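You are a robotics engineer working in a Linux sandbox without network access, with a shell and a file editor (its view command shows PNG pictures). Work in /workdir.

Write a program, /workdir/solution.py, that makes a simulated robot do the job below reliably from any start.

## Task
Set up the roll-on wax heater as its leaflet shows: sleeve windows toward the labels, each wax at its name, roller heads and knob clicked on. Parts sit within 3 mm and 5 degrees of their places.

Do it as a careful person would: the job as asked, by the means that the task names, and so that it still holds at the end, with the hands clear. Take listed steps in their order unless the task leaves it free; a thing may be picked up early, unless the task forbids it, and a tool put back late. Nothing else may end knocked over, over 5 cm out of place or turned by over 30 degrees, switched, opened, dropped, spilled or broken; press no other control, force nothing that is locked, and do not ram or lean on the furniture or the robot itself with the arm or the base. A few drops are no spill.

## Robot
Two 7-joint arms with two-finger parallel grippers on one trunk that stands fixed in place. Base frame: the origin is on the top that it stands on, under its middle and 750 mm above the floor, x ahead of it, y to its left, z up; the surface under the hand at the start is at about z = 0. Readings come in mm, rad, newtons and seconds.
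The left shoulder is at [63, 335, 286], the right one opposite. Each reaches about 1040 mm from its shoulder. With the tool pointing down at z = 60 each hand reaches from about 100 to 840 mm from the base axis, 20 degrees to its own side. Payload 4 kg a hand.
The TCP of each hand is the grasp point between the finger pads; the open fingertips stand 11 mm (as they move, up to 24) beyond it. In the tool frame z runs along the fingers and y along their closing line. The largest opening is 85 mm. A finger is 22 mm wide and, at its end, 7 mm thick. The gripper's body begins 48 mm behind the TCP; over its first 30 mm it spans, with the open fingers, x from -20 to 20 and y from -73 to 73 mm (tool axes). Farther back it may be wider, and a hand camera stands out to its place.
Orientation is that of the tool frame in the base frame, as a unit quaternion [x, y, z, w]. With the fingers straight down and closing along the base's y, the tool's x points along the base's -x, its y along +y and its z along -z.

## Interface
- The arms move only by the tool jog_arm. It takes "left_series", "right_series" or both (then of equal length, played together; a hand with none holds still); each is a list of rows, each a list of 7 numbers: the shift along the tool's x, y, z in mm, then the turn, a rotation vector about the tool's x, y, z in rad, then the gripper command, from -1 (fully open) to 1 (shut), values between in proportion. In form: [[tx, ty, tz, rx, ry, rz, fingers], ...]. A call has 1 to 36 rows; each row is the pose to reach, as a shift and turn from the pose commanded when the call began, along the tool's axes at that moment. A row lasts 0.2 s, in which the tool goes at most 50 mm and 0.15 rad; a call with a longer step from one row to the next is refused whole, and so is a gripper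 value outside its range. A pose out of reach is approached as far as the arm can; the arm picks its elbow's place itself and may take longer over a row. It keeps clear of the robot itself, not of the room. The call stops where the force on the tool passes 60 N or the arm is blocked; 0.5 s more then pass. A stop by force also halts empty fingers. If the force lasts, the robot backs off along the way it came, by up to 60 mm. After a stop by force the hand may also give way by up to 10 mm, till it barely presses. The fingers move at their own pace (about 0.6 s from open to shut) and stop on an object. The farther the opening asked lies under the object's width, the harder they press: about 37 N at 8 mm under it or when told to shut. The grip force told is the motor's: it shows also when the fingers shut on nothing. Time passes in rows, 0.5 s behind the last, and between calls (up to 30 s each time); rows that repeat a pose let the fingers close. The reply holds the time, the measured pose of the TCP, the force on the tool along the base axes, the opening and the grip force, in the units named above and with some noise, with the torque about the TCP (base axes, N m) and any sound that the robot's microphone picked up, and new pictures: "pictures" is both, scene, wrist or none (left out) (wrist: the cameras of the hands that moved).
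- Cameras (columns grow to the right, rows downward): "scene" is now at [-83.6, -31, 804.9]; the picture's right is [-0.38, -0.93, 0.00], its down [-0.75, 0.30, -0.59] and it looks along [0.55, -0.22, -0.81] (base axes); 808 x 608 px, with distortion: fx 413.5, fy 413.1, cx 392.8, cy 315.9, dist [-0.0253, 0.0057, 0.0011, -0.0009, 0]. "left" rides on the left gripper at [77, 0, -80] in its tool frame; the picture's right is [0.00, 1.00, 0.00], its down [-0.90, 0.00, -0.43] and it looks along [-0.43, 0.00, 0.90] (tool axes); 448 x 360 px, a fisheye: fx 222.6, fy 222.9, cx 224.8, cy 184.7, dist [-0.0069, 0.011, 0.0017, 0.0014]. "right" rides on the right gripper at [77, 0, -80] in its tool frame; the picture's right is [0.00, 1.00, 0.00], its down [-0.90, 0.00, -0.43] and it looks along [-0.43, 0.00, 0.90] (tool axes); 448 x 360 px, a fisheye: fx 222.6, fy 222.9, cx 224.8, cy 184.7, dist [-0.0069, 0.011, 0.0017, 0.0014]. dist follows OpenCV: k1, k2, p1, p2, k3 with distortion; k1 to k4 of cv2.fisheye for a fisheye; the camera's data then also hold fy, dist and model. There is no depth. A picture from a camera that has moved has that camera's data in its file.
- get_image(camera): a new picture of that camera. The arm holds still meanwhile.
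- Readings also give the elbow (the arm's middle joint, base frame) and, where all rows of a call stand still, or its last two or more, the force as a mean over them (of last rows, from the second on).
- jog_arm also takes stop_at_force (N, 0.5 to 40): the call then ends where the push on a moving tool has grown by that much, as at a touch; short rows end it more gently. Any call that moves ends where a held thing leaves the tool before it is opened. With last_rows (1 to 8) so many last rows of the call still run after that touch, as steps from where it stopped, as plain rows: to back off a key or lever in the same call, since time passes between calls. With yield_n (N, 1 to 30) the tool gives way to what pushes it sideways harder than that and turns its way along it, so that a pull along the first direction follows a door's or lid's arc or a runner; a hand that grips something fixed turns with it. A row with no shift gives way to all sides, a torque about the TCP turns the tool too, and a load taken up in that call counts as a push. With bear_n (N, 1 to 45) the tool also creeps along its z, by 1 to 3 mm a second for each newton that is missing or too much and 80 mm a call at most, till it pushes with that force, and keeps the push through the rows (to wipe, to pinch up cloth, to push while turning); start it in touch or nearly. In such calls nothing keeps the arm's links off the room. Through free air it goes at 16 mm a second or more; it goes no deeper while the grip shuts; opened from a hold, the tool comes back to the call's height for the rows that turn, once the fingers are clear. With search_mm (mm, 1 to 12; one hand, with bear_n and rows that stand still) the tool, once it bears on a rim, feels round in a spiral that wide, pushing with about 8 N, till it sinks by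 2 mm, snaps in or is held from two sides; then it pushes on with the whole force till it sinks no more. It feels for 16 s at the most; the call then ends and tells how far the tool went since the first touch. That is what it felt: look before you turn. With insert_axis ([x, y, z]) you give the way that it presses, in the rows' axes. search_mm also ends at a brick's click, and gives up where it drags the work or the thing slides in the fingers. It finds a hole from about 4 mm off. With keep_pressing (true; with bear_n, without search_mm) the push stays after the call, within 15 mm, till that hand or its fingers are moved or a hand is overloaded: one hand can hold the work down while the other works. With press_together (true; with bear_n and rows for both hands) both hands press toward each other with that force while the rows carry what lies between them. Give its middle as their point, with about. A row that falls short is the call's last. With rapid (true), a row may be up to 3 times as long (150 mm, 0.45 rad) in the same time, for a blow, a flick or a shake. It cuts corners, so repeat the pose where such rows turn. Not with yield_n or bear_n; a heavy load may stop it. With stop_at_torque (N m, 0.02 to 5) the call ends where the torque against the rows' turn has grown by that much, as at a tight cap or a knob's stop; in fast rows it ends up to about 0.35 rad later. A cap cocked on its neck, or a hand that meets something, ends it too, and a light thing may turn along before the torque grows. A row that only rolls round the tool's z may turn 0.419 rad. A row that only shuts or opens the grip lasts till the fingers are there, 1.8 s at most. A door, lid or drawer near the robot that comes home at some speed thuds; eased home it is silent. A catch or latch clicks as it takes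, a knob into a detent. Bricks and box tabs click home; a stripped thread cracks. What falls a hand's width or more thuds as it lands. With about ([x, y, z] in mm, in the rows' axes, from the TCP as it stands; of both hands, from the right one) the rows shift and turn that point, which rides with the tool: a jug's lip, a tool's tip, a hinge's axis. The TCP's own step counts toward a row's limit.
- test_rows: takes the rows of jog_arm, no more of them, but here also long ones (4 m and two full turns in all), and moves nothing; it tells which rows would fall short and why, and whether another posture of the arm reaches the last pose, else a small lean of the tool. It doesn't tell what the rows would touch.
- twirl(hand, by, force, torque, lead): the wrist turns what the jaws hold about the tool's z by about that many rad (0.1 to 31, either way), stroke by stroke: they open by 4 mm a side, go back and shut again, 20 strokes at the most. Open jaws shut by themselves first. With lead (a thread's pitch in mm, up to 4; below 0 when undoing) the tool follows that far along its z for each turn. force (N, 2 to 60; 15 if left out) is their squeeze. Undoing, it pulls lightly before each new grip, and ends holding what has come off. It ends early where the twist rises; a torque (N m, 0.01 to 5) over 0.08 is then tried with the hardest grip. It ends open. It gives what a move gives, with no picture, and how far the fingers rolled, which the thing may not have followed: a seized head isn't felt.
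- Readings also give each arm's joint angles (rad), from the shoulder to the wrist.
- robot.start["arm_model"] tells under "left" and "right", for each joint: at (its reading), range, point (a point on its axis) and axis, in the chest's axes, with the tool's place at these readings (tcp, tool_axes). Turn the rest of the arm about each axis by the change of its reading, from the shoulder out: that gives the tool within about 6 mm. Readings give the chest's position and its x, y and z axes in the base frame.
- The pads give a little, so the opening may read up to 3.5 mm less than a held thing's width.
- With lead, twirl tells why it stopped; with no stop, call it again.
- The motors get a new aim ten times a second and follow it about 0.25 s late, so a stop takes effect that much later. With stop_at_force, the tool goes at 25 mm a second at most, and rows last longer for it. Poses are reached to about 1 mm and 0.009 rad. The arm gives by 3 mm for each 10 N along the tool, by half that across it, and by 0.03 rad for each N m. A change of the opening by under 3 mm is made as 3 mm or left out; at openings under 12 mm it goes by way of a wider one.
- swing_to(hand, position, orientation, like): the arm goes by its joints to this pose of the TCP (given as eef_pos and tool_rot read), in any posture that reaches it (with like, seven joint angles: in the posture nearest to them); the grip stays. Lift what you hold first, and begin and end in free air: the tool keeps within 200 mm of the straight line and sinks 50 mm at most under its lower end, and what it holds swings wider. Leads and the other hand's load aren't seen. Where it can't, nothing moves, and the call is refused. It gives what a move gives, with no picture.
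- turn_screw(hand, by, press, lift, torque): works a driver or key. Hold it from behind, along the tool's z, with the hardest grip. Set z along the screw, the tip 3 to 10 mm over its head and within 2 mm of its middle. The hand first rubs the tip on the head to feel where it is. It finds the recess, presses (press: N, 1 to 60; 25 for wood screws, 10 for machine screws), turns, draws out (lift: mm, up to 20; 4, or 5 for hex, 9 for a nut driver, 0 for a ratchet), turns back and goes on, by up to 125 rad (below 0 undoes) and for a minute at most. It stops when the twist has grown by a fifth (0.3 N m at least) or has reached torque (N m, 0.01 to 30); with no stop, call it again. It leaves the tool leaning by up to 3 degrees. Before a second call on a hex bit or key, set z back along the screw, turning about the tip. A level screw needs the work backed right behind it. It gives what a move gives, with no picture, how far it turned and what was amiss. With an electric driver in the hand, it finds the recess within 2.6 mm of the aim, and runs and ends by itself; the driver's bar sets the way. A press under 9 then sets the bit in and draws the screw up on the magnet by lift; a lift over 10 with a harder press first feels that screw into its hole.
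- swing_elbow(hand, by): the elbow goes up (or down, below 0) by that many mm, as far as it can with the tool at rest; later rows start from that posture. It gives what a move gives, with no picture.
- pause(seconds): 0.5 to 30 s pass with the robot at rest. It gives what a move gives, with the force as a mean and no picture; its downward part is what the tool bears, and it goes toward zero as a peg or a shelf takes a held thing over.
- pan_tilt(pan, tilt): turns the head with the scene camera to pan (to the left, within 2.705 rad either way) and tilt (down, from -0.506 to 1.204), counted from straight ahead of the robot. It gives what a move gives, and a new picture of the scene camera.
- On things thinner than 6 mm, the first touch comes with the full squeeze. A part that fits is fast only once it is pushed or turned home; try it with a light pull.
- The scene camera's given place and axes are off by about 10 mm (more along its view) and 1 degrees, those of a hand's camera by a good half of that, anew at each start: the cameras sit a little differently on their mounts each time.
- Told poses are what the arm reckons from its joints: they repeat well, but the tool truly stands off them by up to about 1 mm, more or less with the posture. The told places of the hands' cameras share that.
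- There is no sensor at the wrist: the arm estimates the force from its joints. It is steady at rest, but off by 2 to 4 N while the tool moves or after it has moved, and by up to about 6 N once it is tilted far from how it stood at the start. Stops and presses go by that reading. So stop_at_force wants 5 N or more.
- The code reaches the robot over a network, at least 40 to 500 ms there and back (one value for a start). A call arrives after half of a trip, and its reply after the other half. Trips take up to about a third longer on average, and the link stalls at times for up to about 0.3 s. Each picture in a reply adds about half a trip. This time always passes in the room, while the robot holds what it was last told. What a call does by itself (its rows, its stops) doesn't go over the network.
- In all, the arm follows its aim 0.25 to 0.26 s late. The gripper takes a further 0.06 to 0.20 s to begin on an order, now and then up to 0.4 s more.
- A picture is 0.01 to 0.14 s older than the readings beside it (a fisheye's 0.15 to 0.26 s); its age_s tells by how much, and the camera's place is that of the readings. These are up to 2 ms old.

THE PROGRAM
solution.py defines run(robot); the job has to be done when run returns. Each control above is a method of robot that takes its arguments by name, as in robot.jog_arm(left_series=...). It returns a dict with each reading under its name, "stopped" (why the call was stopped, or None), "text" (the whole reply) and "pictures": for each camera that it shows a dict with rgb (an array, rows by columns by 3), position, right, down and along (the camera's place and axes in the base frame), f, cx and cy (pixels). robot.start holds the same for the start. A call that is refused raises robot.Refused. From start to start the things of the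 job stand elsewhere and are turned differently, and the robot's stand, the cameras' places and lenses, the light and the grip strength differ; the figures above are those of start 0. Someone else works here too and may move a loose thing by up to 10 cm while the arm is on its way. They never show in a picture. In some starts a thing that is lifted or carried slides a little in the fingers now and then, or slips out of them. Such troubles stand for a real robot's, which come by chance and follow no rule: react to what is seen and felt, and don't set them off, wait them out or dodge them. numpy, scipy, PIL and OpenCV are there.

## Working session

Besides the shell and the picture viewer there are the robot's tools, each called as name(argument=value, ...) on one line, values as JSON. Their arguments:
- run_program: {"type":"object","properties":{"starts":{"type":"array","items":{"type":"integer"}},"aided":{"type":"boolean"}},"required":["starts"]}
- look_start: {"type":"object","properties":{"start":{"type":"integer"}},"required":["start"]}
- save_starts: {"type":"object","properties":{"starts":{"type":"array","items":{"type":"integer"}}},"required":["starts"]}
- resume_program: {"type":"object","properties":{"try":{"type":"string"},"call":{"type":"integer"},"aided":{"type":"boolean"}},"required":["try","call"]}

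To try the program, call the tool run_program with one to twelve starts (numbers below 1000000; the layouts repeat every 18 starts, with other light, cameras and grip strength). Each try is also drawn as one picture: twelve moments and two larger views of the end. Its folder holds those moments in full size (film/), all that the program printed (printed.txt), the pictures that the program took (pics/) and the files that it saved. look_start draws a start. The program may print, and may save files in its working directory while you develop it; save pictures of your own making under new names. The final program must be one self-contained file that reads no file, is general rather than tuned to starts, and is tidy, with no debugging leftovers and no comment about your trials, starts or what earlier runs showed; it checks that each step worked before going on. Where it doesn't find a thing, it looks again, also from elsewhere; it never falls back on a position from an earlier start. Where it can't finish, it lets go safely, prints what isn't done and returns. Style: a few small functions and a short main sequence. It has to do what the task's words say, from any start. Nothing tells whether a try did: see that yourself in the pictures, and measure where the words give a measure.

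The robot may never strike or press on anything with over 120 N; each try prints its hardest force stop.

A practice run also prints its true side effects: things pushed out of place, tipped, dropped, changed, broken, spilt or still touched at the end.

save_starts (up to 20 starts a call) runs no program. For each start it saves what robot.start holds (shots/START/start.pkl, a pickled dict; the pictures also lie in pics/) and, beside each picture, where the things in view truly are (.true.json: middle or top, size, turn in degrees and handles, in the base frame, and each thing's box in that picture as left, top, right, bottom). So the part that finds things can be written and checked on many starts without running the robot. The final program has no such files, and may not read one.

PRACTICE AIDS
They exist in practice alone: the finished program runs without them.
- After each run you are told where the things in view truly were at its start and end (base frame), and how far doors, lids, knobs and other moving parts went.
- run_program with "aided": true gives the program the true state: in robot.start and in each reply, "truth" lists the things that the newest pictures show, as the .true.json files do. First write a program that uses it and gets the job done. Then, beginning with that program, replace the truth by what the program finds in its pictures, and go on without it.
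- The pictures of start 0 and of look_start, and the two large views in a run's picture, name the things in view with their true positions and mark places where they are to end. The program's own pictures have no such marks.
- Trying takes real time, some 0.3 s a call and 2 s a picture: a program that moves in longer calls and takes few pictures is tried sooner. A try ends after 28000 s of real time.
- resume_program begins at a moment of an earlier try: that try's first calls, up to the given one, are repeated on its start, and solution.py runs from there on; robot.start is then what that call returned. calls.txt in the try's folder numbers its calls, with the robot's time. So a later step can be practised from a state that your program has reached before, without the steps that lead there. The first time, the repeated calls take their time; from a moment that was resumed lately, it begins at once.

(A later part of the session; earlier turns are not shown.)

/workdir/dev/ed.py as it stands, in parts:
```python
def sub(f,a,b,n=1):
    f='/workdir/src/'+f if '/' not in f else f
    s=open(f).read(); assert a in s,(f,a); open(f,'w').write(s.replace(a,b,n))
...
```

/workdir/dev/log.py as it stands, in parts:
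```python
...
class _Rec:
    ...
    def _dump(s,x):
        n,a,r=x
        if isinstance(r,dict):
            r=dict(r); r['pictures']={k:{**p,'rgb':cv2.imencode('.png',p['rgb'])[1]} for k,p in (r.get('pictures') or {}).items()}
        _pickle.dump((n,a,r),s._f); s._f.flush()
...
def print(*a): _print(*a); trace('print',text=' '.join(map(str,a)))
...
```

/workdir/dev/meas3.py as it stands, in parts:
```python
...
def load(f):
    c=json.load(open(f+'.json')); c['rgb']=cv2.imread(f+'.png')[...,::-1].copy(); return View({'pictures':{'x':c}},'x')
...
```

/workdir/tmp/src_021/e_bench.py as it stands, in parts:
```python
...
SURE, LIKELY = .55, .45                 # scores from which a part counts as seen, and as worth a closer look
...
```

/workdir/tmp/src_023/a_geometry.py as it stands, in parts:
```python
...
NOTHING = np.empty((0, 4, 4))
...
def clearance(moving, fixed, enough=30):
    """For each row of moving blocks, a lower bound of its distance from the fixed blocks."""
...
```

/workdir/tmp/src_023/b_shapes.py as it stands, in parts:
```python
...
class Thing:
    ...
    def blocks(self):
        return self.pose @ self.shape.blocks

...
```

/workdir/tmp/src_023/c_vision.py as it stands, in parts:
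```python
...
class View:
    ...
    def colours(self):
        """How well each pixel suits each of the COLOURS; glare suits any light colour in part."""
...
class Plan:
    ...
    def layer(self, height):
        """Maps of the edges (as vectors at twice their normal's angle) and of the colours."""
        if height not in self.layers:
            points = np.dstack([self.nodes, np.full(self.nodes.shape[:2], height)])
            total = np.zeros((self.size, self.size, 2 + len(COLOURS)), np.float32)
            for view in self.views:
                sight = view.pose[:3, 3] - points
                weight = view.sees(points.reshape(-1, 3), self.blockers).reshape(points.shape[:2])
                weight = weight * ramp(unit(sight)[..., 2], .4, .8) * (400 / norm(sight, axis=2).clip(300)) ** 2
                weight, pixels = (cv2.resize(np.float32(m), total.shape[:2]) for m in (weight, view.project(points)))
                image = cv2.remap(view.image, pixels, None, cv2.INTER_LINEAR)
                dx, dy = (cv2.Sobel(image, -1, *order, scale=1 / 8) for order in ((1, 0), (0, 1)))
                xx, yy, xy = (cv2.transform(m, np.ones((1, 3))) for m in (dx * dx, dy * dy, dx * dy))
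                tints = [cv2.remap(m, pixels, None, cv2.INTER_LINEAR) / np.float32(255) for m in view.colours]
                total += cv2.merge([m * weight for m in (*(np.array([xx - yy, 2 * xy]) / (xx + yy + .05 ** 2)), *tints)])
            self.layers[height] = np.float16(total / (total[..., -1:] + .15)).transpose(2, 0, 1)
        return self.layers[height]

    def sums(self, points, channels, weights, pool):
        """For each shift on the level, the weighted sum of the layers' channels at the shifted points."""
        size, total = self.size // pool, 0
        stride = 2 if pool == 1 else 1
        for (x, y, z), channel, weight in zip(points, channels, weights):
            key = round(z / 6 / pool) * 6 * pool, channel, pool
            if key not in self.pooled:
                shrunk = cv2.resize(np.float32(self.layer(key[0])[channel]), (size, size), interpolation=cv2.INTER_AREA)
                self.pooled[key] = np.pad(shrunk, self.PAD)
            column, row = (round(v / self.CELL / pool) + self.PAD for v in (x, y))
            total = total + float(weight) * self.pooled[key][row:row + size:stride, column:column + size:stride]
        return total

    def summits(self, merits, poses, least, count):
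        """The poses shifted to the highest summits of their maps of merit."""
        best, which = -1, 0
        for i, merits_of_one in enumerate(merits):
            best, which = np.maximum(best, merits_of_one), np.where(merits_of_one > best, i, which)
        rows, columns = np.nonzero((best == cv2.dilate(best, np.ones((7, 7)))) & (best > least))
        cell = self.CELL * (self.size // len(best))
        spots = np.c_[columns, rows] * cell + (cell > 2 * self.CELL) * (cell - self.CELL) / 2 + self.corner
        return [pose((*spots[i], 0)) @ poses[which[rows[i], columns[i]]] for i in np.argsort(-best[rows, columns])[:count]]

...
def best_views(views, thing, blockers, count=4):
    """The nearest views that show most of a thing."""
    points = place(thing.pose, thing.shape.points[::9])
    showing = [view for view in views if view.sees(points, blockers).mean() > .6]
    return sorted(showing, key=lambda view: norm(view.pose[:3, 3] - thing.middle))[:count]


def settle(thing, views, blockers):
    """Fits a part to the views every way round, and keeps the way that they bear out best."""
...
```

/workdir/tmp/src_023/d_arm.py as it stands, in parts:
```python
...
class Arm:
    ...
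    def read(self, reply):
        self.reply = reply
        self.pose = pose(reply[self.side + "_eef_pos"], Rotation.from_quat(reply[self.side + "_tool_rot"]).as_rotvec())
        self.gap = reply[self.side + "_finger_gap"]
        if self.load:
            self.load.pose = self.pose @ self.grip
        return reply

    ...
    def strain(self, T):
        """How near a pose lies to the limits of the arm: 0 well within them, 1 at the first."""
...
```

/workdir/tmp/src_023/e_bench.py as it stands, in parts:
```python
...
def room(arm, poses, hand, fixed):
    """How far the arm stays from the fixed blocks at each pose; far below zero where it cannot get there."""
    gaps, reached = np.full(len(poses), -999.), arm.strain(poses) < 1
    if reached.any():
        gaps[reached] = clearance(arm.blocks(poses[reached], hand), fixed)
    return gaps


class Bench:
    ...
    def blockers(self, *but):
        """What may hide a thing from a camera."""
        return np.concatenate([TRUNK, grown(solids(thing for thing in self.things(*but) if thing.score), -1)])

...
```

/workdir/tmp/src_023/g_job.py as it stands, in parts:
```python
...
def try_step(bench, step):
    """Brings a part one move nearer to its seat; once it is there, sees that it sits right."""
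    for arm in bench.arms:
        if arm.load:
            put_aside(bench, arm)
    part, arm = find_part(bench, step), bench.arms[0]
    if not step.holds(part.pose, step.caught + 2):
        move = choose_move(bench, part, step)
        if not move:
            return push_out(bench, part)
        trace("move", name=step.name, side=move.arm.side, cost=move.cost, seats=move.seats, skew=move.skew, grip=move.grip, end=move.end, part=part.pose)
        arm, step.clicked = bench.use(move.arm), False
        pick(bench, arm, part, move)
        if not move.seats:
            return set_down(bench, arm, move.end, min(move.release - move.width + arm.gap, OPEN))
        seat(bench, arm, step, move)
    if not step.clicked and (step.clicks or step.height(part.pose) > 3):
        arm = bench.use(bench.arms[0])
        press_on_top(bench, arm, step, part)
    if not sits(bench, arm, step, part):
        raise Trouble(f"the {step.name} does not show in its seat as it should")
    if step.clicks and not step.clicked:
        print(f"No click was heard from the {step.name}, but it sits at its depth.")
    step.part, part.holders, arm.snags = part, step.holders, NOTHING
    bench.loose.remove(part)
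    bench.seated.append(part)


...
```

run_program(starts=[82,83,84,85,86,87,88,89,90,91,95,98], aided=true)

```text
start 82: the simulator could not run this start; take another

start 83: the simulator could not run this start; take another

start 84: the program ran to its end; ended at 1373 s after 460 calls; force stops 0; side effects: none; picture: runs/023_start84/film.png
truly, at the start (base frame, mm): heater dock middle [426.0, -211.0, 32.0], turned -45.0 degrees; heating sleeve middle [114.0, -63.0, 52.0], turned -45.0 degrees; honey roll-on cartridge middle [689.0, -446.0, 63.0], turned 111.0 degrees; roller cover middle [229.0, -52.0, 20.0], turned -41.0 degrees; heating sleeve middle [117.0, 45.0, 49.0], turned -19.0 degrees; rose roll-on cartridge middle [501.0, -622.0, 55.0], turned 78.0 degrees; roller cover middle [327.0, -264.0, 20.0], turned 4.0 degrees; heating sleeve middle [268.0, 57.0, 49.0], turned 23.0 degrees; aloe roll-on cartridge middle [426.0, -387.0, 63.0], turned -11.0 degrees; roller cover middle [286.0, -39.0, 20.0], turned -45.0 degrees; roller head middle [491.0, -443.0, 23.0], turned -99.0 degrees; roller head middle [535.0, -386.0, 23.0], turned 144.0 degrees; roller head middle [625.0, -351.0, 23.0], turned -33.0 degrees; heat knob middle [246.0, -182.0, 18.0], turned -66.0 degrees; wax heater leaflet middle [549.0, -75.0, 133.0], turned -43.0 degrees; buffer block middle [783.0, 6.0, 13.0], turned -65.0 degrees
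truly, at the end (base frame, mm): heater dock middle [427.0, -210.0, 32.0], turned -45.0 degrees; heating sleeve middle [419.0, -190.0, 68.0], turned -45.0 degrees; honey roll-on cartridge middle [359.0, -132.0, 89.0], turned -45.0 degrees; roller cover middle [359.0, -131.0, 160.0], turned -45.0 degrees; heating sleeve middle [479.0, -249.0, 68.0], turned -45.0 degrees; rose roll-on cartridge middle [419.0, -190.0, 89.0], turned 135.0 degrees; roller cover middle [479.0, -249.0, 160.0], turned 135.0 degrees; heating sleeve middle [359.0, -131.0, 68.0], turned -45.0 degrees; aloe roll-on cartridge middle [479.0, -249.0, 89.0], turned -45.0 degrees; roller cover middle [420.0, -190.0, 160.0], turned 135.0 degrees; roller head middle [359.0, -132.0, 151.0], turned 135.0 degrees; roller head middle [419.0, -190.0, 150.0], turned 135.0 degrees; roller head middle [479.0, -249.0, 150.0], turned -45.0 degrees; heat knob middle [521.0, -297.0, 54.0], turned 15.0 degrees
The heater is set up.

start 85: the simulator could not run this start; take another

start 86: the simulator could not run this start; take another

start 87: the simulator could not run this start; take another

start 88: the program ran to its end; ended at 1158 s after 453 calls; force stops 0; side effects: none; picture: runs/023_start88/film.png
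truly, at the start (base frame, mm): heater dock middle [508.0, -289.0, 32.0], turned 140.0 degrees; heating sleeve middle [193.0, -151.0, 52.0], turned 153.0 degrees; honey roll-on cartridge middle [755.0, -373.0, 15.0], turned -11.0 degrees; roller cover middle [258.0, -209.0, 20.0], turned -45.0 degrees; heating sleeve middle [237.0, -81.0, 52.0], turned -45.0 degrees; rose roll-on cartridge middle [519.0, -598.0, 55.0], turned -103.0 degrees; roller cover middle [392.0, -341.0, 20.0], turned 77.0 degrees; heating sleeve middle [350.0, 119.0, 44.0], turned 27.0 degrees; aloe roll-on cartridge middle [798.0, -514.0, 63.0], turned 34.0 degrees; roller cover middle [375.0, -100.0, 20.0], turned -163.0 degrees; roller head middle [537.0, -491.0, 23.0], turned -138.0 degrees; roller head middle [634.0, -498.0, 23.0], turned -136.0 degrees; roller head middle [668.0, -421.0, 23.0], turned -45.0 degrees; heat knob middle [315.0, -238.0, 18.0], turned -118.0 degrees; wax heater leaflet middle [640.0, -138.0, 133.0], turned -45.0 degrees; wax board middle [467.0, -311.0, 4.0], turned -45.0 degrees
truly, at the end (base frame, mm): heater dock middle [509.0, -289.0, 32.0], turned 140.0 degrees; heating sleeve middle [454.0, -253.0, 68.0], turned 140.0 degrees; honey roll-on cartridge middle [585.0, -363.0, 89.0], turned -40.0 degrees; roller cover middle [453.0, -253.0, 160.0], turned 140.0 degrees; heating sleeve middle [585.0, -362.0, 68.0], turned 140.0 degrees; rose roll-on cartridge middle [520.0, -308.0, 89.0], turned -40.0 degrees; roller cover middle [585.0, -363.0, 160.0], turned 140.0 degrees; heating sleeve middle [519.0, -308.0, 68.0], turned 140.0 degrees; aloe roll-on cartridge middle [453.0, -253.0, 89.0], turned -40.0 degrees; roller cover middle [520.0, -308.0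, 160.0], turned 140.0 degrees; roller head middle [453.0, -253.0, 151.0], turned -40.0 degrees; roller head middle [585.0, -363.0, 151.0], turned 140.0 degrees; roller head middle [520.0, -308.0, 150.0], turned -40.0 degrees; heat knob middle [408.0, -210.0, 54.0], turned -27.0 degrees
The heater is set up.

start 89: the simulator could not run this start; take another

start 90: the program ran to its end; ended at 1830 s after 586 calls; force stops 0; side effects: none; picture: runs/023_start90/film.png
truly, at the start (base frame, mm): heater dock middle [496.0, -281.0, 32.0], turned -45.0 degrees; heating sleeve middle [187.0, -156.0, 52.0], turned 122.0 degrees; honey roll-on cartridge middle [505.0, -488.0, 63.0], turned -19.0 degrees; roller cover middle [325.0, -254.0, 20.0], turned 103.0 degrees; heating sleeve middle [237.0, -81.0, 52.0], turned -45.0 degrees; rose roll-on cartridge middle [760.0, -655.0, 13.0], turned -91.0 degrees; roller cover middle [272.0, -185.0, 20.0], turned -62.0 degrees; heating sleeve middle [269.0, 6.0, 52.0], turned -165.0 degrees; aloe roll-on cartridge middle [368.0, -451.0, 13.0], turned -84.0 degrees; roller cover middle [347.0, -131.0, 20.0], turned -16.0 degrees; roller head middle [562.0, -540.0, 23.0], turned -55.0 degrees; roller head middle [642.0, -492.0, 23.0], turned -63.0 degrees; roller head middle [689.0, -437.0, 23.0], turned -79.0 degrees; heat knob middle [392.0, -288.0, 18.0], turned 68.0 degrees; wax heater leaflet middle [571.0, -106.0, 133.0], turned -46.0 degrees; wax board middle [467.0, -311.0, 4.0], turned -45.0 degrees
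truly, at the end (base frame, mm): heater dock middle [497.0, -281.0, 32.0], turned -45.0 degrees; heating sleeve middle [549.0, -322.0, 68.0], turned -45.0 degrees; honey roll-on cartridge middle [429.0, -201.0, 89.0], turned -45.0 degrees; roller cover middle [488.0, -261.0, 160.0], turned -45.0 degrees; heating sleeve middle [489.0, -261.0, 68.0], turned -45.0 degrees; rose roll-on cartridge middle [489.0, -261.0, 89.0], turned -45.0 degrees; roller cover middle [549.0, -321.0, 160.0], turned 135.0 degrees; heating sleeve middle [429.0, -201.0, 68.0], turned -45.0 degrees; aloe roll-on cartridge middle [549.0, -322.0, 89.0], turned 135.0 degrees; roller cover middle [429.0, -201.0, 160.0], turned 135.0 degrees; roller head middle [429.0, -201.0, 151.0], turned -45.0 degrees; roller head middle [549.0, -322.0, 150.0], turned -46.0 degrees; roller head middle [489.0, -261.0, 150.0], turned -45.0 degrees; heat knob middle [590.0, -369.0, 54.0], turned -58.0 degrees
aloe cartridge: the aloe is not where it was
aloe cartridge: the aloe slipped out of the fingers
aloe cartridge: the aloe slipped out of the fingers
The heater is set up.

start 91: the simulator could not run this start; take another

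start 95: the program ran to its end; ended at 1791 s after 638 calls; force stops 0; side effects: none; picture: runs/023_start95/film.png
truly, at the start (base frame, mm): heater dock middle [426.0, -211.0, 32.0], turned -45.0 degrees; heating sleeve middle [93.0, -182.0, 44.0], turned 14.0 degrees; honey roll-on cartridge middle [461.0, -379.0, 63.0], turned 148.0 degrees; roller cover middle [202.0, -102.0, 20.0], turned -101.0 degrees; heating sleeve middle [57.0, 70.0, 19.0], turned -129.0 degrees; rose roll-on cartridge middle [613.0, -614.0, 55.0], turned -83.0 degrees; roller cover middle [340.0, -319.0, 20.0], turned 98.0 degrees; heating sleeve middle [190.0, 90.0, 52.0], turned -92.0 degrees; aloe roll-on cartridge middle [758.0, -358.0, 13.0], turned -20.0 degrees; roller cover middle [315.0, -28.0, 20.0], turned -77.0 degrees; roller head middle [473.0, -476.0, 20.0], turned 152.0 degrees; roller head middle [599.0, -401.0, 23.0], turned -142.0 degrees; roller head middle [632.0, -338.0, 23.0], turned 144.0 degrees; heat knob middle [296.0, -203.0, 18.0], turned -124.0 degrees; wax heater leaflet middle [550.0, -47.0, 133.0], turned -46.0 degrees; wax board middle [396.0, -240.0, 4.0], turned -45.0 degrees
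truly, at the end (base frame, mm): heater dock middle [426.0, -210.0, 32.0], turned -45.0 degrees; heating sleeve middle [418.0, -190.0, 68.0], turned -45.0 degrees; honey roll-on cartridge middle [357.0, -130.0, 89.0], turned -45.0 degrees; roller cover middle [419.0, -191.0, 160.0], turned 135.0 degrees; heating sleeve middle [478.0, -250.0, 68.0], turned -45.0 degrees; rose roll-on cartridge middle [418.0, -191.0, 89.0], turned -45.0 degrees; roller cover middle [478.0, -250.0, 160.0], turned 136.0 degrees; heating sleeve middle [357.0, -130.0, 68.0], turned -45.0 degrees; aloe roll-on cartridge middle [478.0, -250.0, 89.0], turned -45.0 degrees; roller cover middle [357.0, -131.0, 160.0], turned 135.0 degrees; roller head middle [418.0, -191.0, 150.0], turned 135.0 degrees; roller head middle [357.0, -130.0, 150.0], turned 135.0 degrees; roller head middle [478.0, -250.0, 150.0], turned 135.0 degrees; heat knob middle [520.0, -298.0, 54.0], turned -84.0 degrees
rose sleeve: the sleeve slipped out of the fingers
aloe sleeve: the sleeve is not where it was
aloe sleeve: the sleeve slipped out of the fingers
The heater is set up.

start 98: the simulator could not run this start; take another
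```

```bash
cd /workdir && df -h /workdir /tmp | cat && free -m && du -sh runs tmp shots 2>/dev/null; ls -d runs/023*; for d in runs/023*; do echo "$d: $(ls $d | tr '\n' ' ') $(du -sh $d | cut -f1) calls $(wc -l < $d/calls.txt 2>/dev/null)"; done; ps aux --sort=-rss | head -5 | cut -c1-160
```

```text
Filesystem      Size  Used Avail Use% Mounted on
/dev/vda        252G  8.8G   73G  11% /
/dev/vda        252G  8.8G   73G  11% /
               total        used        free      shared  buff/cache   available
Mem:            3984         301        3763          13          87        3682
Swap:              0           0           0
6.9G	runs
408M	tmp
64M	shots
runs/023_start82
runs/023_start83
runs/023_start84
runs/023_start85
runs/023_start86
runs/023_start87
runs/023_start88
runs/023_start89
runs/023_start90
runs/023_start91
runs/023_start95
runs/023_start98
runs/023_start82: log.pkl pics printed.txt solution.py  12M calls 
runs/023_start83: log.pkl pics printed.txt solution.py  14M calls 
runs/023_start84: calls.txt film film.png log.pkl pics printed.txt solution.py  67M calls 460
runs/023_start85: log.pkl pics printed.txt solution.py  13M calls 
runs/023_start86: log.pkl pics printed.txt solution.py  13M calls 
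runs/023_start87: log.pkl pics printed.txt solution.py  13M calls 
runs/023_start88: calls.txt film film.png log.pkl pics printed.txt solution.py  73M calls 453
runs/023_start89: log.pkl pics printed.txt solution.py  13M calls 
runs/023_start90: calls.txt film film.png log.pkl pics printed.txt solution.py  83M calls 586
runs/023_start91: log.pkl pics printed.txt solution.py  12M calls 
runs/023_start95: calls.txt film film.png log.pkl pics printed.txt solution.py  85M calls 638
runs/023_start98: log.pkl pics printed.txt solution.py  13M calls 
USER       PID %CPU %MEM    VSZ   RSS TTY      STAT START   TIME COMMAND
root         1  0.5  0.3  66284 14248 ?        S<Ll 01:30   5:32 /process_api --firecracker-init --addr 0.0.0.0:2024 --max-ws-buffer-size 32768 --block-local-co
agent    30529  0.0  0.1   7112  4164 ?        R    17:31   0:00 ps aux --sort=-rss
agent    30424  0.0  0.0   6236  3392 ?        S    17:31   0:00 bash /dev/fd/3bash: runs/023_start82/calls.txt: No such file or directory
bash: runs/023_start83/calls.txt: No such file or directory
bash: runs/023_start85/calls.txt: No such file or directory
bash: runs/023_start86/calls.txt: No such file or directory
bash: runs/023_start87/calls.txt: No such file or directory
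bash: runs/023_start89/calls.txt: No such file or directory
bash: runs/023_start91/calls.txt: No such file or directory
bash: runs/023_start98/calls.txt: No such file or directory
```

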